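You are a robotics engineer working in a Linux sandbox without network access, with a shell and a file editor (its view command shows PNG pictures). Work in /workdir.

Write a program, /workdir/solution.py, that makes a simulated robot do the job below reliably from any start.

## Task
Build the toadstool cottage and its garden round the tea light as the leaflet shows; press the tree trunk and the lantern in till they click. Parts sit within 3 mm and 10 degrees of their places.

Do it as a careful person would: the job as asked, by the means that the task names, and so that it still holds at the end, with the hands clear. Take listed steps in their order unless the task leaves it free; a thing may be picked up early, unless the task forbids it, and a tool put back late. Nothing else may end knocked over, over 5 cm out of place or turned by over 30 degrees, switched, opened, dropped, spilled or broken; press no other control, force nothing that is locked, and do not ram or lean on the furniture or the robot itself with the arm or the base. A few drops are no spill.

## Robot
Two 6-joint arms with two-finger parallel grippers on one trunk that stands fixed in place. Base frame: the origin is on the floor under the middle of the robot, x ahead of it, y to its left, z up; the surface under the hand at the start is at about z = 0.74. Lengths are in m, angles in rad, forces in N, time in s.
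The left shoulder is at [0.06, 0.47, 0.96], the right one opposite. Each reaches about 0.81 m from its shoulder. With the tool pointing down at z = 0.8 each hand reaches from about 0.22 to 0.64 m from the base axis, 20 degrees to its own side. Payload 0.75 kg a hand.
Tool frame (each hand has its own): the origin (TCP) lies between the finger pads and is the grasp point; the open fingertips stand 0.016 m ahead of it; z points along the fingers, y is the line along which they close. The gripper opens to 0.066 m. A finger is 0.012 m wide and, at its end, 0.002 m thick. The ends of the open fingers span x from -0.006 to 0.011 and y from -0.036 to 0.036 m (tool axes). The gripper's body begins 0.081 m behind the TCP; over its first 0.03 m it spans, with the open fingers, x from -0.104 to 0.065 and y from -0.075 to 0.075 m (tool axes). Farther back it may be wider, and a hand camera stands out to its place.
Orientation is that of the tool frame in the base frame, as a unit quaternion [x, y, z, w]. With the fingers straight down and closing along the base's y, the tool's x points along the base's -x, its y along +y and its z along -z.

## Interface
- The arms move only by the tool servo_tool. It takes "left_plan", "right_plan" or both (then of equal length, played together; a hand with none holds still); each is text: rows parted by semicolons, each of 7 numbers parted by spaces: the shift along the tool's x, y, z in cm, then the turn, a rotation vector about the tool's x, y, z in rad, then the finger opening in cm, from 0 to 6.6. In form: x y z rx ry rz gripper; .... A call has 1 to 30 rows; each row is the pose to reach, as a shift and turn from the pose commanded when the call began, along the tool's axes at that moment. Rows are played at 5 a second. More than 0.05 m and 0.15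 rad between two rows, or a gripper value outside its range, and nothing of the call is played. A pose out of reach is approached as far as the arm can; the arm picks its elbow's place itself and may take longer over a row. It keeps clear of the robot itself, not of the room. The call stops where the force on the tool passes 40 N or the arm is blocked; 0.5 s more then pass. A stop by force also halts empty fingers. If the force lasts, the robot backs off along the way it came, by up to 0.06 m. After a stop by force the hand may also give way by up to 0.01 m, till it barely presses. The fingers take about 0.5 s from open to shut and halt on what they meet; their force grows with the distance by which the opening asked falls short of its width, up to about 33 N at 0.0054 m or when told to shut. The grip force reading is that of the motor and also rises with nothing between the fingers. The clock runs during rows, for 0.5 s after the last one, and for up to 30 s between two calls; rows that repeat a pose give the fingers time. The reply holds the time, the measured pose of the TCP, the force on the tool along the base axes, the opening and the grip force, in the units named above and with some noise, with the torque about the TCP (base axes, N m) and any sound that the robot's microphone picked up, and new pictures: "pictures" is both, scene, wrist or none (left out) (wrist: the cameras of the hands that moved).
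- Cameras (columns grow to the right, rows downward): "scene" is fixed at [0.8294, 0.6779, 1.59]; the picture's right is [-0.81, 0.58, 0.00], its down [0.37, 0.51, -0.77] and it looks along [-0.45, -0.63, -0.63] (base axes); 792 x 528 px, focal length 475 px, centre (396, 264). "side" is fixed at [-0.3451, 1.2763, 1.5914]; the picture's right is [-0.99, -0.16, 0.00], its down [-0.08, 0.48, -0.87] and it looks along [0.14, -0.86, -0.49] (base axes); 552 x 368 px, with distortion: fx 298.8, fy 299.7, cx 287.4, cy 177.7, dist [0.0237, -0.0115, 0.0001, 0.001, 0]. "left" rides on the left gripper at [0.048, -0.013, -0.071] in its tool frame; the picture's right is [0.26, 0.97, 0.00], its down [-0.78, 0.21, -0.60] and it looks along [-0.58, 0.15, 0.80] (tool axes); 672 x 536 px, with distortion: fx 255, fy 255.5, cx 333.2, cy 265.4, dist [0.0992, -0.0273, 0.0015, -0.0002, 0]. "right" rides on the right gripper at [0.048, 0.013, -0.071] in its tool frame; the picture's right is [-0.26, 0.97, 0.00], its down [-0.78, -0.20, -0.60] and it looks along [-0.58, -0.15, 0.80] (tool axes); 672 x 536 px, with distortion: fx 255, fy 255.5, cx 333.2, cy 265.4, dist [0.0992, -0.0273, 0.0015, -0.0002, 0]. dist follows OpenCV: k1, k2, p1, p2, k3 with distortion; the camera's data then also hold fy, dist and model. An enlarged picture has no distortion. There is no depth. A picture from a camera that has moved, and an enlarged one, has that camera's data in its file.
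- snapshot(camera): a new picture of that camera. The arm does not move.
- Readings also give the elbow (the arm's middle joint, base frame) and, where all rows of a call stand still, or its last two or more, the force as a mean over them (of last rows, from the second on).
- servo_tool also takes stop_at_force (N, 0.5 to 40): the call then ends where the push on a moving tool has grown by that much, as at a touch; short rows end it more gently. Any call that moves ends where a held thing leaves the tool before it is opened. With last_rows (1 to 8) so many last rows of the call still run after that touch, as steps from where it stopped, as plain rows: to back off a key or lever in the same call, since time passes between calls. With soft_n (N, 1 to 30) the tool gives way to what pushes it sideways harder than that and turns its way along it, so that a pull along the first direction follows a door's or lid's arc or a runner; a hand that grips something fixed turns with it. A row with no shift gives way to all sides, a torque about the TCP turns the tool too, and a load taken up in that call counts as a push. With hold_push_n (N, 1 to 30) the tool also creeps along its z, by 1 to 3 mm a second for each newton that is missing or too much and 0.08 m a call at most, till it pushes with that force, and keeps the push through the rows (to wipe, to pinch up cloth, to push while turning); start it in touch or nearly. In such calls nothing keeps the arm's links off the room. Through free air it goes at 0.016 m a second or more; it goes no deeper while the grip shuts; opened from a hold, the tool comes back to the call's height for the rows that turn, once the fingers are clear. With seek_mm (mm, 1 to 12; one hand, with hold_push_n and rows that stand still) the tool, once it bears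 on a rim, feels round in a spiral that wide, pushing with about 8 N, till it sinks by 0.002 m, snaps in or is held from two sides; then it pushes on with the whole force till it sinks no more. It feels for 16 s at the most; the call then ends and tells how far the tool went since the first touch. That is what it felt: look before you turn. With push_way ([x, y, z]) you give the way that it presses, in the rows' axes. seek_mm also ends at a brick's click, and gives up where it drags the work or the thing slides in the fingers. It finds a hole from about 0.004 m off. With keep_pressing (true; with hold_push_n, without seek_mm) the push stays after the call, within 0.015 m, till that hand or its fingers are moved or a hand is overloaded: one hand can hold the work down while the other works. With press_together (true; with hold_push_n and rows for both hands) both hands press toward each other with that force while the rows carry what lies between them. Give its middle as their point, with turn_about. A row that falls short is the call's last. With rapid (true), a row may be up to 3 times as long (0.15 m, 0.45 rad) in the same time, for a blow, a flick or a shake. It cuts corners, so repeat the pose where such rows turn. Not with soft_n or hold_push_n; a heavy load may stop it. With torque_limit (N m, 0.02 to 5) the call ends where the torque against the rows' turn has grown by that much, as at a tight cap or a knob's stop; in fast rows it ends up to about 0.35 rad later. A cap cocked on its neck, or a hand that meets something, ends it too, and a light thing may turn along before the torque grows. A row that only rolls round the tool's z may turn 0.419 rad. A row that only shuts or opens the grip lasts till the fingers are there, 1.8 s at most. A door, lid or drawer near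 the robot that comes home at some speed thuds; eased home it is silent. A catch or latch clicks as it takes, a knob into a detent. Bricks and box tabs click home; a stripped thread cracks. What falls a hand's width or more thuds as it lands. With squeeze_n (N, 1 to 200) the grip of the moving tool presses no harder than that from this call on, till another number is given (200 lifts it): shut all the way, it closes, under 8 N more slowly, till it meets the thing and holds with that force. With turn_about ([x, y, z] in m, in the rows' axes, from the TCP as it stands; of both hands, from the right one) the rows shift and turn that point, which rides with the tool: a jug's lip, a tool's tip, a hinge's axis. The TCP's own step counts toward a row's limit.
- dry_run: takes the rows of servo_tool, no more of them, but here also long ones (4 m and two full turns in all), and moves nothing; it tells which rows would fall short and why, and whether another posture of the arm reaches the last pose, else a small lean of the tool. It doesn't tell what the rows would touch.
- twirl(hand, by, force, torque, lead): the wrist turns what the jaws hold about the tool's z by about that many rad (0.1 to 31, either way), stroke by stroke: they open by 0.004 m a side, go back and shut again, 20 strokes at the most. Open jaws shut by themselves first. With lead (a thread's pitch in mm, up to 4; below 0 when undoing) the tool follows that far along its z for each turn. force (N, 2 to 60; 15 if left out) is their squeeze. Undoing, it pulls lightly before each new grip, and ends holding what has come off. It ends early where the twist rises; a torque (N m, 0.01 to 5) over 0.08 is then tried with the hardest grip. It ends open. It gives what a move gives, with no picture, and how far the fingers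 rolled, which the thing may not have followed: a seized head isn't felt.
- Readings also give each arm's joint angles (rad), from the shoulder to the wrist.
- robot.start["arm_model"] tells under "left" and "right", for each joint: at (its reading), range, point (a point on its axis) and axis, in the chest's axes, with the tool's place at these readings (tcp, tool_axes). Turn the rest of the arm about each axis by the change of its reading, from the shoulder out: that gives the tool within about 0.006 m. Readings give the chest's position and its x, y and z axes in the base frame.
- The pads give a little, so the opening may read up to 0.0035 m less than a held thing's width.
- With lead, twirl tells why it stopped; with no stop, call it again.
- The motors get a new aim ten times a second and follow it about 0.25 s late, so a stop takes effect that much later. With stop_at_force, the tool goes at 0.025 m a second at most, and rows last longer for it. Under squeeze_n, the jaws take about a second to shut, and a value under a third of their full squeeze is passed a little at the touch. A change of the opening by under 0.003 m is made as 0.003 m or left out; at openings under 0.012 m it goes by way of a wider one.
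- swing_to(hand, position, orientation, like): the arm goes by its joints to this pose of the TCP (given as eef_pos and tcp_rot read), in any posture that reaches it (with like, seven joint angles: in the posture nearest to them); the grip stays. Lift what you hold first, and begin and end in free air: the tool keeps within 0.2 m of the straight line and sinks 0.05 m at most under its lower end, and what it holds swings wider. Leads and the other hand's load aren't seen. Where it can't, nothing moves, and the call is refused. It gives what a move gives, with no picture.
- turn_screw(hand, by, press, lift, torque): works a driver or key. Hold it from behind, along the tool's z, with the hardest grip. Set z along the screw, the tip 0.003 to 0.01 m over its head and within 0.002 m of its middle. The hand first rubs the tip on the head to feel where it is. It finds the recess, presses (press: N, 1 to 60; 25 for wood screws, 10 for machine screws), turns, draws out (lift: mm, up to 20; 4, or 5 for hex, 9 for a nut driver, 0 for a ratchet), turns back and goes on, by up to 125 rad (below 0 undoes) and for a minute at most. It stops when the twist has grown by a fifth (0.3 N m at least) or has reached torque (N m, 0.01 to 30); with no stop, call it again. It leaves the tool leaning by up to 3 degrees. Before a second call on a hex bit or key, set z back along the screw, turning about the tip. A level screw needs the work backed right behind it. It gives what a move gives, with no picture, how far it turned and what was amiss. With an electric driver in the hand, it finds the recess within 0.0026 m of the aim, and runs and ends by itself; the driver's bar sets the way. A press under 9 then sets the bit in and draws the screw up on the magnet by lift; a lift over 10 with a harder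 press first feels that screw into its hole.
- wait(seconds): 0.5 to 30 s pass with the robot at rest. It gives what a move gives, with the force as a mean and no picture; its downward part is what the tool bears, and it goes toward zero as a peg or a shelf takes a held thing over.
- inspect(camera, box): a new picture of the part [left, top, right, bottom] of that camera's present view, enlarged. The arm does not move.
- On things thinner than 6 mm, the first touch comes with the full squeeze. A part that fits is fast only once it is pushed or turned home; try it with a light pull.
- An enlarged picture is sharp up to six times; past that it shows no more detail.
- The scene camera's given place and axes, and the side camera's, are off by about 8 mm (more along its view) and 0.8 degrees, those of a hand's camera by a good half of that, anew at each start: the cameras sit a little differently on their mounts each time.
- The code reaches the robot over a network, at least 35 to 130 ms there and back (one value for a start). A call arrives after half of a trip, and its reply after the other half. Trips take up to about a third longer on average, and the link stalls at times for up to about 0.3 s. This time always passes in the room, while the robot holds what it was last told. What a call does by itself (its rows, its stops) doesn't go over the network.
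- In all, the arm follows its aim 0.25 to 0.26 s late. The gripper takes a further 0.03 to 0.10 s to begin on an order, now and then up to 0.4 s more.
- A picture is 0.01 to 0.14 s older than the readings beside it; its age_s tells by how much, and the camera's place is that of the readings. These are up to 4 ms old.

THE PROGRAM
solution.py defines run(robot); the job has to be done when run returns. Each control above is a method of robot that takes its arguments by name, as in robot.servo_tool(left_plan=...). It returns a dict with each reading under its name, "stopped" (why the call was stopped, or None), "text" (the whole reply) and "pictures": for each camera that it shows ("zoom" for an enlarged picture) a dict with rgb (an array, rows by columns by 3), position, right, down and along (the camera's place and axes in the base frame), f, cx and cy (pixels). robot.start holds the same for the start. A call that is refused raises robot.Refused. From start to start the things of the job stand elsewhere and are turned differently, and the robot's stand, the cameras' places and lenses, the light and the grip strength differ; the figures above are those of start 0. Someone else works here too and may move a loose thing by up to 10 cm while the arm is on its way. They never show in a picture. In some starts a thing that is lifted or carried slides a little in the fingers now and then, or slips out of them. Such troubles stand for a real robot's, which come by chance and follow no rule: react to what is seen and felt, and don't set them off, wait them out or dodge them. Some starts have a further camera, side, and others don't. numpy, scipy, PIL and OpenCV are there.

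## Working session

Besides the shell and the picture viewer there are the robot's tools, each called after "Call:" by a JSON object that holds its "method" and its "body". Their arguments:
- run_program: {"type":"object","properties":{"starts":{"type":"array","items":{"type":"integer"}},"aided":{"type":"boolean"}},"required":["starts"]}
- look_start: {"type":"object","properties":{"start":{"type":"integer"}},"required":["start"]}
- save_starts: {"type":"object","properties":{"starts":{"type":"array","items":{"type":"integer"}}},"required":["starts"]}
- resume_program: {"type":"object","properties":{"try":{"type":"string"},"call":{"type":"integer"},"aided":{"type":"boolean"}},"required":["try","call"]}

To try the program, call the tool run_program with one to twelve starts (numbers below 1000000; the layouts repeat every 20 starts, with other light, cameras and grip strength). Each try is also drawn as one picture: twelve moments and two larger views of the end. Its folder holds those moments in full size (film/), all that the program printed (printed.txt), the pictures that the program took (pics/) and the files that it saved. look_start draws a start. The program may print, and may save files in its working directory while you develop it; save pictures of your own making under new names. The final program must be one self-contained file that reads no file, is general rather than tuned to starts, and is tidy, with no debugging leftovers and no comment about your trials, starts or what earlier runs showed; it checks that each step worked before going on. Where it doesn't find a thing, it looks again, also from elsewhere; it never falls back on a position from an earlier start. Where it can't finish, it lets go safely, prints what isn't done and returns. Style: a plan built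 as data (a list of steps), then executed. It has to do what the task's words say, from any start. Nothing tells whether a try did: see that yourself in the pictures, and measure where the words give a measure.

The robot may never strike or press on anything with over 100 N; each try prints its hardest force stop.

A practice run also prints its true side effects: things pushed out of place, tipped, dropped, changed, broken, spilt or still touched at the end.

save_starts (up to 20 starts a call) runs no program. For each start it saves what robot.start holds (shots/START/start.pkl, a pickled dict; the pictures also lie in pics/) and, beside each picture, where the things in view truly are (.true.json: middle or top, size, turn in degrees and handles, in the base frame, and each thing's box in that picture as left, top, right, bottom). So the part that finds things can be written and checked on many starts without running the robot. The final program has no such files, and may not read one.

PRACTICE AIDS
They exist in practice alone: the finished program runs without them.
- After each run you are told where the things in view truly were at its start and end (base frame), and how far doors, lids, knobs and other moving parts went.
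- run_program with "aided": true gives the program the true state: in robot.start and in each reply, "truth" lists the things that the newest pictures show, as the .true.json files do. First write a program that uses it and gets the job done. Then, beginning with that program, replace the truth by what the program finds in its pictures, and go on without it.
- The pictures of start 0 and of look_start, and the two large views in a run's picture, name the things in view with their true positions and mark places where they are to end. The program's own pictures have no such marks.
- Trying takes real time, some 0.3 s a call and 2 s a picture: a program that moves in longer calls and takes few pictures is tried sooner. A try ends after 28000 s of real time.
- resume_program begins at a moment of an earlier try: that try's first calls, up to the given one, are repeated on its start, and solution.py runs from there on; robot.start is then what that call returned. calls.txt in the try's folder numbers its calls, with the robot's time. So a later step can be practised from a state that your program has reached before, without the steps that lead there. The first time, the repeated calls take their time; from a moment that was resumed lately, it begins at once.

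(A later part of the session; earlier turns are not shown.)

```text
truly, at the end (base frame, m): electric tea light middle [0.539, 0.073, 0.785], turned 3.0 degrees; cottage wall middle [0.54, 0.073, 0.794], turned -89.0 degrees; brown door panel middle [0.516, 0.073, 0.794], turned -89.0 degrees; blue window panel middle [0.54, 0.097, 0.801], turned 1.0 degrees; blue window panel middle [0.54, 0.049, 0.801], turned -179.0 degrees; red toadstool roof middle [0.54, 0.073, 0.837], turned -179.0 degrees; white roof spot middle [0.54, 0.1, 0.837], turned -12.0 degrees; white roof spot middle [0.567, 0.074, 0.837], turned -162.0 degrees; white roof spot middle [0.513, 0.073, 0.837], turned -50.0 degrees; white roof spot middle [0.54, 0.046, 0.837], turned 73.0 degrees; large tree tier middle [0.376, 0.13, 0.757], turned -20.0 degrees; medium tree tier middle [0.549, -0.006, 0.797], turned -10.0 degrees; small tree tier middle [0.549, -0.005, 0.832], turned 150.0 degrees; white fence middle [0.501, 0.106, 0.781], turned -117.0 degrees; white fence middle [0.486, 0.03, 0.777], turned -90.0 degrees; tree trunk middle [0.549, -0.005, 0.795], turned -108.0 degrees

[1935]   press [  0.04   0.02 -11.27] F [-1.69 -3.01  8.45] M [ 0.12 -0.16  0.1 ] moved [-0.12 -0.02  0.08] lag [-1.9  25.83 12.77 12.23  2.19 -2.49]
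[1936]   TEXT ['heard: snap'] {'heard': 'snap'}
[1936]   press [  0.05   0.03 -14.09] F [ 3.82  5.76 11.54] M [ 0.05 -0.07 -0.06] moved [-0.16  0.24 -0.96] lag [-4.01 36.3  14.68 25.8  15.05 -8.49]
[1939]   slide right [-0.23 -0.19 25.  ] short [ 3.43  5.71 16.  ] F [ 3.75  5.63 -2.86]
[1942]   m415 lantern s=0.88 n=531 d(  0.2  -0.0   0.4)mm ( -0.3   0.2  -0.0)deg doubt 0.12
[1942]     height 0.2 aside 0.12 turn 0.2
[1942] SEATED lantern d(  0.1  -0.1   0.2)mm ( -0.2   0.2   0.0)deg
[1971] CONFIRM ['tea light 0.00/0 0.0', 'door 0.62/35 1.2', 'window 0.00/0 0.0', 'window 0.00/0 0.0', 'spot 0.74/102 0.2', 'spot 0.73/99 0.4', 'spot 0.77/77 0.5', 'spot 0.69/75 0.5', 'small tier 0.89/133 1.0', 'fence 0.66/177 1.1', 'lantern 0.76/218 0.1']
[1971] SURVEY 122 new: [] lack [] moved []
The cottage and its garden are built.
[1971] END real 9819
                                                                                                                                                                                                                                                                                                                                                                                                                                                                                                                                                                                                                                                                                                                                                                                                                                                                                                                                                                                                                                                                                                                                                                                                                                                                                                                                                                                                                                                                                                                                                            .

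start 68: the program ran to its end; ended at 4304 s after 1513 calls; force stops 0; side effects: none; picture: runs/027_start68/film.png
truly, at the start (base frame, m): electric tea light middle [0.384, -0.14, 0.764], turned 39.0 degrees; cottage wall middle [0.455, 0.165, 0.774], turned -82.0 degrees; brown door panel middle [0.379, 0.243, 0.767], turned -165.0 degrees; blue window panel middle [0.309, 0.225, 0.759], turned 67.0 degrees; blue window panel middle [0.338, 0.166, 0.759], turned 176.0 degrees; red toadstool roof middle [0.35, -0.227, 0.774], turned -101.0 degrees; white roof spot middle [0.6, 0.202, 0.75], turned 163.0 degrees; white roof spot middle [0.443, 0.331, 0.759], turned 176.0 degrees; white roof spot middle [0.578, 0.116, 0.759], turned 141.0 degrees; white roof spot middle [0.587, 0.274, 0.75], turned -147.0 degrees; large tree tier middle [0.268, 0.089, 0.757], turned -105.0 degrees; medium tree tier middle [0.6, -0.29, 0.752], turned 152.0 degrees; small tree tier middle [0.45, 0.255, 0.761], turned -90.0 degrees; white fence middle [0.545, -0.165, 0.771], turned -90.0 degrees; white fence middle [0.545, -0.24, 0.771], turned -90.0 degrees; garden lantern middle [0.383, -0.327, 0.756], turned -71.0 degrees
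truly, at the end (base frame, m): cottage wall middle [0.487, 0.024, 0.794], turned -90.0 degrees; brown door panel middle [0.463, 0.024, 0.794], turned -89.0 degrees; blue window panel middle [0.487, 0.049, 0.801], turned -179.0 degrees; blue window panel middle [0.488, 0.0, 0.801], turned 1.0 degrees; red toadstool roof middle [0.487, 0.024, 0.837], turned -180.0 degrees; white roof spot middle [0.514, 0.024, 0.837], turned -49.0 degrees; white roof spot middle [0.487, 0.051, 0.837], turned -107.0 degrees; white roof spot middle [0.46, 0.024, 0.837], turned -162.0 degrees; large tree tier middle [0.496, -0.053, 0.797], turned -130.0 degrees; medium tree tier middle [0.496, -0.053, 0.813], turned -170.0 degrees; small tree tier middle [0.548, -0.062, 0.757], turned -138.0 degrees; white fence middle [0.438, 0.056, 0.787], turned -118.0 degrees; white fence middle [0.434, -0.018, 0.777], turned -90.0 degrees; tree trunk middle [0.496, -0.054, 0.795], turned -3.0 degrees; garden lantern middle [0.45, -0.062, 0.787], turned -58.0 degrees; pink mailer right inner wall middle [0.395, 0.676, 0.741], turned to 0.0 degrees (shut 90.0, open 0.0)
truly, parts that move: pink mailer right inner wall turns from 90 (shut) to 0 (open) degrees: 0 at the start, 0 to 0 on the way, 0 at the end
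   0.03 -0.09] moved [ 0.4  -0.61 -0.83] lag [  4.27  26.24   7.34 -32.94  -5.3    4.34]
[1482]   slide right [-0.26  0.2  25.  ] short [5.28 2.78 9.13] F [ 2.95  1.72 -2.7 ]
[1485]   m301 lantern s=0.83 n=520 d( -0.0  -0.1   0.1)mm (  0.1  -0.1   0.0)deg doubt 0.15
[1485]     height 0.2 aside 0.06 turn 0.1
[1485] SEATED lantern d( -0.1  -0.0   0.2)mm (  0.0  -0.1  -0.0)deg
[1513] CONFIRM ['tea light 0.00/0 0.0', 'door 0.00/0 0.0', 'window 0.00/0 0.0', 'window 0.00/0 0.0', 'spot 0.57/72 1.7', 'spot 0.82/106 1.9', 'spot 0.72/77 2.4', 'spot 0.73/79 2.5', 'large tier 0.00/0 0.0', 'medium tier 0.63/209 2.2', 'fence 0.56/115 0.7', 'lantern 0.68/167 1.2']
[1513] SURVEY 121 new: [] lack ['fence'] moved [('base', 1.7), ('rack', 2.0), ('tea light', 1.8), ('wall', 1.8), ('window', 1.7), ('window', 2.1), ('roof', 2.2), ('spot', 2.1), ('spot', 2.3), ('spot', 2.6), ('spot', 3.0), ('trunk', 2.5), ('large tier', 2.7), ('medium tier', 2.8)]
The cottage and its garden are built.
[1513] END real 7626
                                                                                                                                                                                                                                                                                                                                                                                                                                                                                                                                                                                                                                                                                                                                                                                                                                                                                                                                                                                                                                                                                                                                                                                                                                                                                                                                                                                                                                                          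                                                                                                  .

start 70: the program ran to its end; ended at 2977 s after 1167 calls; force stops 0; side effects: none; picture: runs/027_start70/film.png
truly, at the start (base frame, m): electric tea light middle [0.63, -0.077, 0.764], turned -133.0 degrees; cottage wall middle [0.449, 0.151, 0.774], turned -86.0 degrees; brown door panel middle [0.421, -0.12, 0.767], turned -117.0 degrees; blue window panel middle [0.322, 0.106, 0.759], turned -24.0 degrees; blue window panel middle [0.332, -0.099, 0.759], turned -176.0 degrees; red toadstool roof middle [0.369, -0.285, 0.774], turned 17.0 degrees; white roof spot middle [0.584, 0.348, 0.75], turned -113.0 degrees; white roof spot middle [0.494, 0.331, 0.759], turned -52.0 degrees; white roof spot middle [0.357, 0.334, 0.759], turned -64.0 degrees; white roof spot middle [0.346, 0.172, 0.759], turned 52.0 degrees; large tree tier middle [0.416, 0.02, 0.757], turned -120.0 degrees; medium tree tier middle [0.663, -0.172, 0.748], turned 134.0 degrees; small tree tier middle [0.5, 0.255, 0.761], turned -90.0 degrees; white fence middle [0.595, -0.165, 0.771], turned -90.0 degrees; white fence middle [0.595, -0.24, 0.771], turned -90.0 degrees; tree trunk middle [0.595, -0.3, 0.788], turned -90.0 degrees
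truly, at the end (base frame, m): cottage wall middle [0.537, 0.024, 0.794], turned -90.0 degrees; brown door panel middle [0.513, 0.024, 0.794], turned -90.0 degrees; blue window panel middle [0.537, 0.048, 0.801], turned 1.0 degrees; blue window panel middle [0.537, 0.0, 0.801], turned 1.0 degrees; red toadstool roof middle [0.538, 0.024, 0.837], turned -179.0 degrees; white roof spot middle [0.565, 0.024, 0.837], turned -49.0 degrees; white roof spot middle [0.538, 0.051, 0.837], turned -107.0 degrees; white roof spot middle [0.511, 0.024, 0.837], turned 103.0 degrees; large tree tier middle [0.546, -0.053, 0.797], turned -130.0 degrees; medium tree tier middle [0.546, -0.053, 0.813], turned -170.0 degrees; small tree tier middle [0.546, -0.053, 0.833], turned -10.0 degrees; white fence middle [0.492, 0.062, 0.777], turned -118.0 degrees; white fence middle [0.484, -0.018, 0.777], turned -90.0 degrees; tree trunk middle [0.546, -0.053, 0.795], turned -71.0 degrees; garden lantern middle [0.5, -0.061, 0.787], turned -90.0 degrees; pink mailer right inner wall middle [0.445, 0.676, 0.741], turned to 0.0 degrees (shut 90.0, open 0.0)
truly, parts that move: pink mailer right inner wall turns from 90 (shut) to 0 (open) degrees: 0 at the start, 0 to 0 on the way, 0 at the end
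ap'}
[1134]   press [  0.05  -0.   -11.27] F [ 4.1   1.83 11.55] M [0.08 0.12 0.11] moved [-0.44 -0.42 -1.39] lag [ -0.72  31.     2.61 -30.21   8.77   4.72]
[1137]   slide right [-0.02  0.05 25.  ] short [1.54 0.09 6.03] F [ 2.28  1.4  -2.76]
[1140]   m285 lantern s=0.91 n=508 d(  0.2  -0.1   0.3)mm ( -0.1   0.2  -0.0)deg doubt 0.12
[1140]     height 0.2 aside 0.18 turn 0.3
[1140] SEATED lantern d(  0.1  -0.2   0.2)mm ( -0.1   0.3  -0.0)deg
[1167] CONFIRM ['tea light 0.00/0 0.0', 'door 0.00/0 0.0', 'window 0.00/0 0.0', 'window 0.00/0 0.0', 'spot 0.77/67 2.0', 'spot 0.62/81 2.2', 'spot 0.37/75 1.7', 'spot 0.73/81 2.4', 'large tier 0.00/0 0.0', 'medium tier 0.00/0 0.0', 'small tier 0.82/168 1.3', 'fence 0.71/170 0.6', 'fence 0.55/143 0.6', 'lantern 0.76/181 0.7']
[1167] SURVEY 108 new: [] lack [] moved [('rack', 2.4), ('spot', 1.8), ('spot', 1.6), ('trunk', 1.7), ('large tier', 1.7), ('medium tier', 1.7), ('small tier', 1.8)]
The cottage and its garden are built.
[1167] END real 4324
                                                                                                                                                                                                                                                                                                                                                                                                                                                                                                                                                                                                                                                                                                                                                                                                                                                                                                                                                                                                                                                                                                                                                                                                                                                                                                                                                                                                                                                          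                                                                                                  .

start 73: the program ran to its end; ended at 5196 s after 1745 calls; force stops 0; side effects: cottage window on the floor; picture: runs/027_start73/film.png
truly, at the start (base frame, m): electric tea light middle [0.323, 0.182, 0.764], turned -13.0 degrees; cottage wall middle [0.483, 0.184, 0.774], turned -168.0 degrees; brown door panel middle [0.398, 0.122, 0.767], turned 167.0 degrees; blue window panel middle [0.327, -0.131, 0.759], turned -54.0 degrees; blue window panel middle [0.37, -0.144, 0.759], turned 89.0 degrees; red toadstool roof middle [0.471, -0.196, 0.774], turned 166.0 degrees; white roof spot middle [0.654, 0.113, 0.75], turned -19.0 degrees; white roof spot middle [0.427, 0.279, 0.759], turned 11.0 degrees; white roof spot middle [0.316, 0.224, 0.759], turned 56.0 degrees; white roof spot middle [0.521, 0.309, 0.759], turned -57.0 degrees; large tree tier middle [0.367, 0.311, 0.757], turned 65.0 degrees; medium tree tier middle [0.309, -0.022, 0.754], turned -143.0 degrees; small tree tier middle [0.5, 0.255, 0.761], turned -90.0 degrees; white fence middle [0.595, -0.165, 0.771], turned -90.0 degrees; white fence middle [0.595, -0.24, 0.771], turned -90.0 degrees; tree trunk middle [0.595, -0.3, 0.788], turned -90.0 degrees
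truly, at the end (base frame, m): electric tea light middle [0.539, 0.023, 0.785], turned -107.0 degrees; cottage wall middle [0.539, 0.024, 0.794], turned -90.0 degrees; red toadstool roof middle [0.538, 0.025, 0.837], turned 90.0 degrees; white roof spot middle [0.533, -0.063, 0.778], turned -158.0 degrees; white roof spot middle [0.511, 0.025, 0.837], turned 17.0 degrees; white roof spot middle [0.538, 0.052, 0.837], turned -167.0 degrees; large tree tier middle [0.367, 0.311, 0.757], turned 65.0 degrees; medium tree tier middle [0.308, -0.022, 0.754], turned -143.0 degrees; small tree tier middle [0.5, 0.255, 0.761], turned -90.0 degrees; white fence middle [0.493, 0.062, 0.777], turned -118.0 degrees; white fence middle [0.484, -0.017, 0.777], turned -90.0 degrees; tree trunk middle [0.599, -0.123, 0.755], turned 101.0 degrees; garden lantern middle [0.5, -0.062, 0.787], turned -27.0 degrees; pink mailer right inner wall middle [0.445, 0.676, 0.741], turned to 0.0 degrees (shut 90.0, open 0.0); pink mailer right wall top middle [0.445, 0.705, 0.741], turned to 0.0 degrees (shut 90.0, open 0.0); pink mailer right front ear middle [0.363, 0.74, 0.741], turned to -0.0 degrees (shut 90.0, open 0.0)
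truly, parts that move: pink mailer right inner wall turns from 90 (shut) to 0 (open) degrees: 0 at the start, 0 to 0 on the way, 0 at the end; pink mailer right wall top turns from 90 (shut) to 0 (open) degrees: 0 at the start, 0 to 0 on the way, 0 at the end; pink mailer right front ear turns from 90 (shut) to 0 (open) degrees: -0 at the start, -0 to -0 on the way, -0 at the end
 1.55  26.36   9.72 -26.24  -3.05  -4.67]
[1710]   TEXT ['heard: snap'] {'heard': 'snap'}
[1710]   press [ -0.03  -0.05 -14.09] F [-0.33  0.53 12.34] M [ 0.12 -0.07 -0.09] moved [ 0.62 -0.15 -1.13] lag [  3.78  30.46  19.28 -32.08   0.28  -7.37]
[1713]   slide right [-0.01  0.   25.  ] short [ 5.06  2.55 14.67] F [ 4.39  2.28 -3.23]
[1716]   m331 base s=0.78 n=310 d(  0.3  -0.3   0.1)mm ( -0.0   0.1  -0.4)deg doubt 0.11
[1716]     anchor [ 0.02  0.31 -0.37]
[1716]   m332 lantern s=0.86 n=622 d( -0.0  -0.2  -0.0)mm (  0.2  -0.2   0.0)deg doubt 0.13
[1716]     height -0.2 aside 0.09 turn 0.4
[1716] SEATED lantern d(  0.0  -0.1  -0.2)mm (  0.2  -0.3   0.0)deg
[1745] CONFIRM ['tea light 0.00/0 0.0', 'door 0.61/17 1.1', 'window 0.00/0 0.0', 'window 0.00/0 0.0', 'spot 0.70/106 1.1', 'spot 0.67/81 1.5', 'spot 0.74/80 1.0', 'fence 0.60/164 0.7', 'fence 0.71/168 0.7', 'lantern 0.74/219 0.5']
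[1745] SURVEY 122 new: [] lack [] moved []
The cottage and its garden are built.
[1745] END real 8696
                                                                                                                                                                                                                                                                                                                                                                                                                                                                                                                                                                                                                                                                                                                                                                                                                                                                                                                                                                                                                                                                                                                                                                                                                                                                                                                                                                                                                                                                                                                                                            .

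start 74: the program ran to its end; ended at 3918 s after 1297 calls; force stops 0; side effects: none; picture: runs/027_start74/film.png
truly, at the start (base frame, m): electric tea light middle [0.616, -0.13, 0.755], turned 81.0 degrees; cottage wall middle [0.385, 0.254, 0.774], turned 128.0 degrees; brown door panel middle [0.381, 0.064, 0.767], turned 77.0 degrees; blue window panel middle [0.456, 0.163, 0.759], turned -102.0 degrees; blue window panel middle [0.372, -0.138, 0.759], turned -94.0 degrees; red toadstool roof middle [0.452, -0.216, 0.774], turned 83.0 degrees; white roof spot middle [0.486, 0.267, 0.759], turned 11.0 degrees; white roof spot middle [0.547, 0.306, 0.75], turned 127.0 degrees; white roof spot middle [0.45, 0.09, 0.759], turned -110.0 degrees; white roof spot middle [0.371, -0.055, 0.759], turned -78.0 degrees; large tree tier middle [0.274, 0.196, 0.757], turned -165.0 degrees; medium tree tier middle [0.273, -0.112, 0.756], turned 17.0 degrees; small tree tier middle [0.45, 0.205, 0.761], turned -90.0 degrees; white fence middle [0.545, -0.215, 0.771], turned -90.0 degrees; white fence middle [0.545, -0.29, 0.771], turned -90.0 degrees; tree trunk middle [0.545, -0.35, 0.788], turned -90.0 degrees
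truly, at the end (base frame, m): cottage wall middle [0.488, -0.026, 0.794], turned -90.0 degrees; blue window panel middle [0.488, -0.002, 0.801], turned 0.0 degrees; blue window panel middle [0.468, -0.082, 0.776], turned -99.0 degrees; red toadstool roof middle [0.489, -0.026, 0.837], turned 90.0 degrees; white roof spot middle [0.462, -0.026, 0.837], turned 18.0 degrees; white roof spot middle [0.488, 0.001, 0.837], turned 73.0 degrees; white roof spot middle [0.644, -0.005, 0.75], turned -161.0 degrees; large tree tier middle [0.496, -0.104, 0.797], turned -171.0 degrees; medium tree tier middle [0.496, -0.104, 0.813], turned -50.0 degrees; small tree tier middle [0.496, -0.103, 0.833], turned -139.0 degrees; white fence middle [0.442, 0.012, 0.777], turned -118.0 degrees; white fence middle [0.434, -0.068, 0.777], turned -90.0 degrees; tree trunk middle [0.496, -0.104, 0.795], turned -66.0 degrees; garden lantern middle [0.45, -0.112, 0.787], turned -65.0 degrees; pink mailer right inner wall middle [0.395, 0.626, 0.741], turned to 0.0 degrees (shut 90.0, open 0.0); pink mailer right outer wall middle [0.395, 0.685, 0.741], turned to -0.0 degrees (shut 90.0, open 0.0)
truly, parts that move: pink mailer right inner wall turns from 90 (shut) to 0 (open) degrees: 0 at the start, 0 to 0 on the way, 0 at the end; pink mailer right outer wall turns from 90 (shut) to 0 (open) degrees: -0 at the start, -0 to -0 on the way, -0 at the end
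 9.33] M [ 0.09 -0.11 -0.09] moved [-0.47 -0.45 -0.83] lag [  0.81  27.11   8.74 -23.5   -5.55  -0.25]
[1266]   slide right [-0.48 -0.06 25.  ] short [1.25 0.37 6.19] F [ 3.56  2.25 -2.93]
[1269]   m245 lantern s=0.89 n=478 d(  0.1  -0.0  -0.0)mm (  0.0  -0.1   0.0)deg doubt 0.13
[1269]     height 0.1 aside 0.11 turn 0.1
[1269] SEATED lantern d(  0.1  -0.1   0.1)mm ( -0.1  -0.1   0.0)deg
[1297] CONFIRM ['tea light 0.00/0 0.0', 'door 0.00/0 0.0', 'window 0.00/0 0.0', 'spot 0.69/74 2.9', 'spot 0.66/88 3.0', 'spot 0.74/83 3.6', 'large tier 0.00/0 0.0', 'medium tier 0.00/0 0.0', 'small tier 0.69/206 2.2', 'fence 0.46/110 0.4', 'lantern 0.70/218 0.5']
[1297] SURVEY 120 new: [('window', [483.0, -72.0, 27.0], 93)] lack ['fence', 'spot'] moved [('tea light', 1.8), ('wall', 1.8), ('window', 2.0), ('roof', 2.2), ('spot', 2.5), ('spot', 2.1), ('spot', 2.5), ('trunk', 1.5), ('large tier', 1.9), ('medium tier', 2.1), ('small tier', 2.5)]
The cottage and its garden are built.
[1297] END real 8224
                                                                                                                                                                                                                                                                                                                                                                                                                                                                                                                                                                                                                                                                                                                                                                                                                                                                                                                                                                                                                                                                                                                                                                                                                                                                                                                                                                                                                                                          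                                                                                                  .

start 77: the program ran to its end; ended at 4449 s after 1604 calls; force stops 0; side effects: none; picture: runs/027_start77/film.png
truly, at the start (base frame, m): electric tea light middle [0.305, 0.167, 0.761], turned -131.0 degrees; cottage wall middle [0.387, 0.215, 0.774], turned 125.0 degrees; brown door panel middle [0.506, 0.231, 0.767], turned 132.0 degrees; blue window panel middle [0.447, 0.293, 0.759], turned 158.0 degrees; blue window panel middle [0.32, -0.267, 0.759], turned 128.0 degrees; red toadstool roof middle [0.5, -0.135, 0.774], turned -78.0 degrees; white roof spot middle [0.377, 0.12, 0.759], turned 63.0 degrees; white roof spot middle [0.301, 0.301, 0.75], turned -171.0 degrees; white roof spot middle [0.424, 0.024, 0.759], turned -166.0 degrees; white roof spot middle [0.475, 0.173, 0.759], turned -179.0 degrees; large tree tier middle [0.458, 0.364, 0.757], turned 9.0 degrees; medium tree tier middle [0.387, -0.087, 0.756], turned 129.0 degrees; small tree tier middle [0.5, 0.305, 0.761], turned -90.0 degrees; white fence middle [0.595, -0.115, 0.771], turned -90.0 degrees; white fence middle [0.595, -0.19, 0.771], turned -90.0 degrees; tree trunk middle [0.595, -0.25, 0.788], turned -90.0 degrees
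truly, at the end (base frame, m): electric tea light middle [0.536, 0.074, 0.785], turned -19.0 degrees; cottage wall middle [0.537, 0.074, 0.794], turned -90.0 degrees; brown door panel middle [0.513, 0.074, 0.794], turned -90.0 degrees; blue window panel middle [0.537, 0.099, 0.801], turned 0.0 degrees; blue window panel middle [0.537, 0.05, 0.801], turned 0.0 degrees; red toadstool roof middle [0.559, 0.197, 0.771], turned -43.0 degrees; white roof spot middle [0.366, 0.106, 0.755], turned -154.0 degrees; white roof spot middle [0.534, 0.225, 0.759], turned 90.0 degrees; white roof spot middle [0.415, 0.155, 0.758], turned 33.0 degrees; white roof spot middle [0.593, 0.193, 0.773], turned 120.0 degrees; large tree tier middle [0.545, -0.004, 0.797], turned -170.0 degrees; medium tree tier middle [0.545, -0.005, 0.813], turned 109.0 degrees; small tree tier middle [0.545, -0.004, 0.833], turned -10.0 degrees; white fence middle [0.491, 0.112, 0.777], turned 62.0 degrees; white fence middle [0.483, 0.032, 0.777], turned -90.0 degrees; tree trunk middle [0.545, -0.004, 0.795], turned -110.0 degrees
, 0)] lack ['spot'] moved [('small tier', 1.5)]
[1553] ===== 11 roof real 8870 clock 4230.8
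Looking anew, as there is no way to take the roof to its place.
[1579] CONFIRM ['tea light 0.73/66 0.7', 'window 0.58/221 0.6', 'window 0.61/210 0.3', 'large tier 0.00/0 0.0', 'medium tier 0.00/0 0.0', 'small tier 0.75/186 0.8', 'fence 0.51/169 0.5', 'fence 0.64/205 0.5', 'lantern 0.72/212 0.5']
[1579] SURVEY 116 new: [] lack ['spot'] moved [('block', 3.3)]
[1579] ===== 11 roof real 9012 clock 4342.2
Looking anew, as there is no way to take the roof to its place.
[1579] GIVEN UP roof
[1604] CONFIRM ['tea light 0.00/0 0.0', 'window 0.60/208 0.9', 'window 0.53/119 1.3', 'large tier 0.00/0 0.0', 'medium tier 0.00/0 0.0', 'small tier 0.78/166 1.1', 'fence 0.49/95 1.0', 'fence 0.63/200 1.1', 'lantern 0.70/174 1.3']
[1604] SURVEY 117 new: [] lack ['spot'] moved [('trunk', 1.6), ('large tier', 1.5), ('medium tier', 1.6), ('small tier', 1.7)]
The cottage and its garden are built.
[1604] END real 9116
                                                                                                                                                                                                                                                                                                                                                                                                                                                                                                                                                                                                                                                                                                                                                                                                                                                                                                                                                                                                                                                                                                                                                                                                                                                                                                                                                                                                                                                                                                                                                      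      .

start 76: the program ran to its end; ended at 5406 s after 1722 calls; force stops 0; side effects: none; picture: runs/027_start76/film.png
truly, at the start (base frame, m): electric tea light middle [0.386, 0.401, 0.761], turned 62.0 degrees; cottage wall middle [0.537, 0.362, 0.774], turned -94.0 degrees; brown door panel middle [0.348, -0.035, 0.767], turned 69.0 degrees; blue window panel middle [0.337, 0.125, 0.759], turned 46.0 degrees; blue window panel middle [0.41, -0.17, 0.759], turned 20.0 degrees; red toadstool roof middle [0.5, -0.135, 0.774], turned -78.0 degrees; white roof spot middle [0.417, 0.321, 0.759], turned -174.0 degrees; white roof spot middle [0.367, 0.239, 0.759], turned -143.0 degrees; white roof spot middle [0.638, 0.277, 0.75], turned 148.0 degrees; white roof spot middle [0.434, -0.051, 0.759], turned 141.0 degrees; large tree tier middle [0.4, 0.041, 0.757], turned 130.0 degrees; medium tree tier middle [0.457, -0.25, 0.756], turned -161.0 degrees; small tree tier middle [0.5, 0.305, 0.761], turned -90.0 degrees; white fence middle [0.595, -0.115, 0.771], turned -90.0 degrees; white fence middle [0.595, -0.19, 0.771], turned -90.0 degrees; tree trunk middle [0.595, -0.25, 0.788], turned -90.0 degrees
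truly, at the end (base frame, m): cottage wall middle [0.537, 0.074, 0.794], turned -90.0 degrees; red toadstool roof middle [0.522, 0.123, 0.82], turned 26.0 degrees; white roof spot middle [0.38, 0.133, 0.755], turned -127.0 degrees; white roof spot middle [0.539, 0.117, 0.839], turned 126.0 degrees; white roof spot middle [0.499, 0.153, 0.759], turned -168.0 degrees; white roof spot middle [0.571, 0.2, 0.759], turned 124.0 degrees; large tree tier middle [0.375, -0.154, 0.757], turned -130.0 degrees; medium tree tier middle [0.671, 0.046, 0.748], turned 53.0 degrees; small tree tier middle [0.5, 0.305, 0.761], turned -90.0 degrees; white fence middle [0.595, -0.115, 0.771], turned -90.0 degrees; white fence middle [0.595, -0.19, 0.771], turned -90.0 degrees; tree trunk middle [0.546, -0.004, 0.795], turned -75.0 degrees; garden lantern middle [0.395, -0.292, 0.752], turned -113.0 degrees; pink mailer right inner wall middle [0.445, 0.726, 0.741], turned to 0.0 degrees (shut 90.0, open 0.0)
truly, parts that move: pink mailer right inner wall turns from 90 (shut) to 0 (open) degrees: 0 at the start, 0 to 0 on the way, 0 at the end
/70 0.1', 'door 0.43/165 0.9', 'trunk 0.73/191 0.2', 'window 0.30/213 1.1']
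[1671] SURVEY 121 new: [] lack ['roof', 'tea light', 'window'] moved [('rack', 2.0), ('block', 2.2)]
[1671] ===== 4 tea light real 10022 clock 5180.2
Looking anew, as the tea light has not been found.
[1696] CONFIRM ['door 0.66/194 0.6', 'trunk 0.73/178 0.5', 'window 0.30/195 0.9']
[1696] SURVEY 122 new: [('roof', [527.0, 132.0, 72.0], 66), ('spot', [576.0, 209.0, 10.0], 179)] lack ['tea light', 'window'] moved [('block', 2.0)]
[1696] ===== 4 tea light real 10127 clock 5292.9
Looking anew, as the tea light has not been found.
[1696] GIVEN UP tea light
[1722] CONFIRM ['door 0.65/29 1.1', 'trunk 0.76/199 1.0', 'window 0.46/176 3.1']
[1722] SURVEY 123 new: [('window', [541.0, 59.0, 53.0], 3)] lack ['tea light'] moved []
[1722] ===== 4 medium tier real 10234 clock 5406.4
Looking anew, as there is no way to take the medium tier to its place.
Not done: medium tier, small tier, fence, lantern.
[1722] END real 10238
                                                                                                                                                                                                                                                                                                                                                                                                                                                                                                                                                                                                                                                                                                                                                                                                                                                                                                                                                                                                                                                                                                                                                                                                                                                                                                                                                                                                                                                                                                                                      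                      .

start 71: the program ran to its end; ended at 4035 s after 1424 calls; force stops 0; side effects: none; picture: runs/027_start71/film.png
truly, at the start (base frame, m): electric tea light middle [0.273, -0.038, 0.764], turned 140.0 degrees; cottage wall middle [0.455, 0.065, 0.774], turned -82.0 degrees; brown door panel middle [0.288, -0.206, 0.767], turned -121.0 degrees; blue window panel middle [0.29, 0.153, 0.759], turned -103.0 degrees; blue window panel middle [0.378, -0.002, 0.759], turned 90.0 degrees; red toadstool roof middle [0.45, -0.285, 0.774], turned -78.0 degrees; white roof spot middle [0.353, 0.177, 0.759], turned 59.0 degrees; white roof spot middle [0.48, 0.2, 0.759], turned -94.0 degrees; white roof spot middle [0.381, 0.087, 0.759], turned 170.0 degrees; white roof spot middle [0.485, 0.235, 0.759], turned -110.0 degrees; large tree tier middle [0.601, 0.259, 0.748], turned -26.0 degrees; medium tree tier middle [0.6, -0.177, 0.752], turned 10.0 degrees; small tree tier middle [0.45, 0.155, 0.761], turned -90.0 degrees; white fence middle [0.545, -0.265, 0.771], turned -90.0 degrees; white fence middle [0.545, -0.34, 0.771], turned -90.0 degrees; tree trunk middle [0.545, -0.4, 0.788], turned -90.0 degrees
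truly, at the end (base frame, m): cottage wall middle [0.487, -0.075, 0.794], turned -90.0 degrees; brown door panel middle [0.463, -0.075, 0.794], turned -90.0 degrees; blue window panel middle [0.488, -0.05, 0.801], turned -180.0 degrees; red toadstool roof middle [0.487, -0.074, 0.837], turned -89.0 degrees; white roof spot middle [0.514, -0.074, 0.837], turned 103.0 degrees; white roof spot middle [0.487, -0.047, 0.837], turned -139.0 degrees; white roof spot middle [0.46, -0.074, 0.837], turned -130.0 degrees; large tree tier middle [0.496, -0.153, 0.797], turned -91.0 degrees; medium tree tier middle [0.496, -0.152, 0.813], turned -49.0 degrees; small tree tier middle [0.496, -0.152, 0.833], turned -129.0 degrees; white fence middle [0.442, -0.037, 0.777], turned -118.0 degrees; white fence middle [0.434, -0.117, 0.777], turned 90.0 degrees; tree trunk middle [0.496, -0.153, 0.795], turned -35.0 degrees; garden lantern middle [0.45, -0.161, 0.787], turned -77.0 degrees; pink mailer right inner wall middle [0.395, 0.576, 0.741], turned to 0.0 degrees (shut 90.0, open 0.0); clay doughnut middle [0.59, 0.48, 0.749], turned 90.0 degrees
truly, parts that move: pink mailer right inner wall turns from 90 (shut) to 0 (open) degrees: 0 at the start, 0 to 0 on the way, 0 at the end

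[1391]   TEXT ['heard: snap'] {'heard': 'snap'}
[1391]   press [  0.1    0.05 -14.09] F [ 1.11  1.06 11.62] M [ 0.13 -0.06 -0.04] moved [ 0.17 -0.5  -0.9 ] lag [ -0.3   28.95  13.2  -20.54  -9.25  -0.88]
[1394]   slide right [-0.09  0.02 25.  ] short [4.63 1.13 7.23] F [ 2.7   1.54 -3.18]
[1397]   m286 base s=0.87 n=124 d(  0.2   0.4  -0.1)mm ( -0.1   0.2   0.1)deg doubt 0.27
[1397]   m287 lantern s=0.88 n=573 d(  0.5   0.2   0.5)mm ( -0.3   0.4  -0.0)deg doubt 0.11
[1397]     height 0.4 aside 0.22 turn 0.3
[1397] SEATED lantern d(  0.1  -0.2   0.4)mm ( -0.2   0.2  -0.0)deg
[1424] CONFIRM ['tea light 0.00/5 0.6', 'door 0.66/19 0.4', 'window 0.00/0 0.0', 'spot 0.75/44 1.7', 'spot 0.62/66 1.3', 'spot 0.66/26 0.9', 'spot 0.65/54 0.9', 'large tier 0.00/0 0.0', 'medium tier 0.00/0 0.0', 'small tier 0.70/124 0.2', 'fence 0.51/87 0.9', 'fence 0.61/136 0.8', 'lantern 0.76/193 0.8']
[1424] SURVEY 117 new: [] lack ['window'] moved []
The cottage and its garden are built.
[1424] END real 7118
                                                                                                                                                                                                                                                                                                                                                                                                                                                                                                                                                                                                                                                                                                                                                                                                                                                                                                                                                                                                                                                                                                                                                                                                                                                                                                                                                                                                                                                           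                                                                                                 .

start 66: the program ran to its end; ended at 7634 s after 3007 calls; force stops 0; side effects: cottage roof on the floor; roof spot on the floor; roof spot on the floor; picture: runs/027_start66/film.png
truly, at the start (base frame, m): electric tea light middle [0.303, 0.262, 0.76], turned 97.0 degrees; cottage wall middle [0.332, 0.009, 0.774], turned 100.0 degrees; brown door panel middle [0.633, -0.183, 0.767], turned -75.0 degrees; blue window panel middle [0.441, 0.135, 0.759], turned 145.0 degrees; blue window panel middle [0.423, -0.331, 0.759], turned -46.0 degrees; red toadstool roof middle [0.5, -0.185, 0.774], turned -78.0 degrees; white roof spot middle [0.348, 0.285, 0.759], turned 98.0 degrees; white roof spot middle [0.508, 0.338, 0.759], turned -17.0 degrees; white roof spot middle [0.644, -0.095, 0.75], turned 95.0 degrees; white roof spot middle [0.425, 0.074, 0.759], turned -118.0 degrees; large tree tier middle [0.434, 0.308, 0.757], turned 44.0 degrees; medium tree tier middle [0.341, -0.171, 0.756], turned 7.0 degrees; small tree tier middle [0.5, 0.255, 0.761], turned -90.0 degrees; white fence middle [0.595, -0.165, 0.771], turned -90.0 degrees; white fence middle [0.595, -0.24, 0.771], turned -90.0 degrees; tree trunk middle [0.595, -0.3, 0.788], turned -90.0 degrees
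truly, at the end (base frame, m): electric tea light middle [0.49, -0.004, 0.785], turned -167.0 degrees; cottage wall middle [0.364, 0.114, 0.774], turned -90.0 degrees; brown door panel middle [0.364, -0.216, 0.767], turned 90.0 degrees; blue window panel middle [0.364, 0.139, 0.781], turned 180.0 degrees; blue window panel middle [0.364, 0.09, 0.781], turned 0.0 degrees; red toadstool roof middle [0.467, -0.162, 0.022], turned 153.0 degrees; white roof spot middle [0.388, -0.05, 0.759], turned -154.0 degrees; white roof spot middle [0.682, 0.05, 0.749], turned -79.0 degrees; large tree tier middle [0.502, -0.082, 0.797], turned -16.0 degrees; medium tree tier middle [0.502, -0.081, 0.813], turned 141.0 degrees; small tree tier middle [0.502, -0.081, 0.833], turned -91.0 degrees; white fence middle [0.458, -0.042, 0.772], turned -97.0 degrees; white fence middle [0.437, -0.048, 0.777], turned -88.0 degrees; tree trunk middle [0.502, -0.082, 0.795], turned -43.0 degrees; garden lantern middle [0.467, -0.314, 0.756], turned -34.0 degrees; pink mailer right inner wall middle [0.445, 0.676, 0.741], turned to 0.0 degrees (shut 90.0, open 0.0)
truly, parts that move: pink mailer right inner wall turns from 90 (shut) to 0 (open) degrees: 0 at the start, 0 to 0 on the way, 0 at the end
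rt [ 0.01 -1.34 -3.87] F [1.01 0.25 5.64]
[2993]     anchor [-0.02  0.26 -0.15]
[2993]   m732 wall s=0.73 n=1524 d(  0.3   0.0   0.2)mm ( -0.0  -0.1   0.0)deg doubt 0.05
[2993]     height 6.6 aside 2.36 turn 0.3
[2994]   slide right [0.   0.02 4.92] short [-0.64  1.85  1.89] F [ 3.1   2.65 -2.52]
[2999]   m734 wall s=0.73 n=1544 d( -0.2  -0.0  -0.2)mm (  0.1   0.1  -0.0)deg doubt 0.05
[2999]     height 10.2 aside 2.07 turn 0.6
[3000]   slide right [ 0.03  0.04 12.  ] short [-1.96 -1.65 -3.35] F [ 3.74  3.63 -2.74]
Looking anew, as the wall doesn't go into its seat.
[3000] PLACE wall [369. 114.   0.] tilt 24 drop 0 open 66.0 q [1.   0.97 0.99 0.32 0.82 2.42]
[3003]   m735 wall s=0.63 n=791 d( -0.0  -0.1   0.1)mm ( -0.1  -0.0  -0.0)deg doubt 0.08
[3004]   slide right [ -0.    -0.   -11.99] short [ 1.11 -0.15 -0.85] F [-2.33 -4.56  4.33]
[3006]   slide right [ 0.  0. 25.] short [-1.52 -1.91 -2.54] F [ 0.77  0.64 -2.9 ]
Not done: wall, door, window, fence, lantern.
[3007] END real 13108
                                                                                                                                                                                                                                                                                                                                                                                                                                                                                                                                                                                                                                                                                                                                                                                                                                                                                                                                                                                                                                                                                                                                                                                                                                                                                                                                                                                                                                                          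                                                                                                  .

start 67: the program ran to its end; ended at 6242 s after 2007 calls; force stops 0; side effects: none; picture: runs/027_start67/film.png
truly, at the start (base frame, m): electric tea light middle [0.268, -0.181, 0.764], turned 44.0 degrees; cottage wall middle [0.599, 0.251, 0.771], turned 86.0 degrees; brown door panel middle [0.472, 0.209, 0.767], turned 146.0 degrees; blue window panel middle [0.299, 0.207, 0.759], turned -44.0 degrees; blue window panel middle [0.369, 0.08, 0.759], turned 9.0 degrees; red toadstool roof middle [0.464, -0.153, 0.774], turned -106.0 degrees; white roof spot middle [0.387, 0.163, 0.759], turned 92.0 degrees; white roof spot middle [0.488, 0.366, 0.759], turned 143.0 degrees; white roof spot middle [0.597, 0.037, 0.75], turned -55.0 degrees; white roof spot middle [0.371, 0.352, 0.759], turned -23.0 degrees; large tree tier middle [0.396, 0.286, 0.757], turned -73.0 degrees; medium tree tier middle [0.337, -0.259, 0.756], turned -166.0 degrees; small tree tier middle [0.45, 0.305, 0.761], turned -90.0 degrees; white fence middle [0.545, -0.115, 0.771], turned -90.0 degrees; white fence middle [0.545, -0.19, 0.771], turned -90.0 degrees; tree trunk middle [0.545, -0.25, 0.788], turned -90.0 degrees
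truly, at the end (base frame, m): electric tea light middle [0.487, 0.074, 0.785], turned 155.0 degrees; cottage wall middle [0.488, 0.074, 0.794], turned -91.0 degrees; brown door panel middle [0.464, 0.075, 0.794], turned -91.0 degrees; blue window panel middle [0.487, 0.05, 0.801], turned 179.0 degrees; red toadstool roof middle [0.487, 0.075, 0.837], turned -1.0 degrees; white roof spot middle [0.514, 0.075, 0.837], turned -18.0 degrees; white roof spot middle [0.46, 0.076, 0.837], turned 129.0 degrees; white roof spot middle [0.623, -0.04, 0.75], turned 117.0 degrees; white roof spot middle [0.487, 0.048, 0.837], turned 139.0 degrees; large tree tier middle [0.337, 0.134, 0.757], turned -161.0 degrees; medium tree tier middle [0.496, -0.004, 0.797], turned -10.0 degrees; small tree tier middle [0.495, -0.004, 0.832], turned -51.0 degrees; white fence middle [0.442, 0.112, 0.777], turned -118.0 degrees; white fence middle [0.434, 0.032, 0.777], turned -90.0 degrees; tree trunk middle [0.495, -0.004, 0.795], turned 73.0 degrees; garden lantern middle [0.449, -0.012, 0.787], turned 110.0 degrees

[1995]   press [-0.03 -0.01 -2.82] F [-0.11 -0.24  5.84] M [-0.03  0.09  0.1 ] moved [0.11 0.41 0.  ] lag [-1.37 16.89 13.85 -7.54 -6.17 -9.07]
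[1996]   press [-0.05 -0.02 -5.64] F [1.25 0.69 5.83] M [-0.02  0.08  0.14] moved [-0.17  0.29 -0.2 ] lag [ -1.57  17.54  11.21 -12.37  -1.57  -6.4 ]
[1997]   press [-0.08 -0.04 -8.45] F [-3.16 -2.35  6.84] M [ 0.07 -0.05 -0.09] moved [-0.09 -0.1   0.1 ] lag [ -2.68  21.72  13.03 -13.64  -3.09  -5.83]
[1998]   TEXT ['heard: snap'] {'heard': 'snap'}
[1998]   press [ -0.11  -0.05 -11.27] F [0.55 0.96 9.87] M [0.07 0.12 0.08] moved [-0.56 -0.61 -1.23] lag [ -0.83  27.65  21.78 -15.96  -3.1  -10.49]
[2001]   slide right [-0.08  0.09 25.  ] short [ 2.52  3.33 11.25] F [ 0.6   0.77 -3.21]
[2004]   m433 lantern s=0.84 n=632 d(  0.1  -0.4  -0.5)mm (  0.2  -0.4  -0.0)deg doubt 0.12
[2004]     height -0.6 aside 0.34 turn 0.6
[2004] SEATED lantern d( -0.1  -0.3  -0.6)mm (  0.3  -0.5   0.0)deg
The cottage and its garden are built.
[2007] END real 10994
                                                                                                                                                                                                                                                                                                                                                                                                                                                                                                                                                                                                                                                                                                                                                                                                                                                                                                                                                                                                                                                                                                                                                                                                                                                                                                                                                                                                                                                                                                                                                            .
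```

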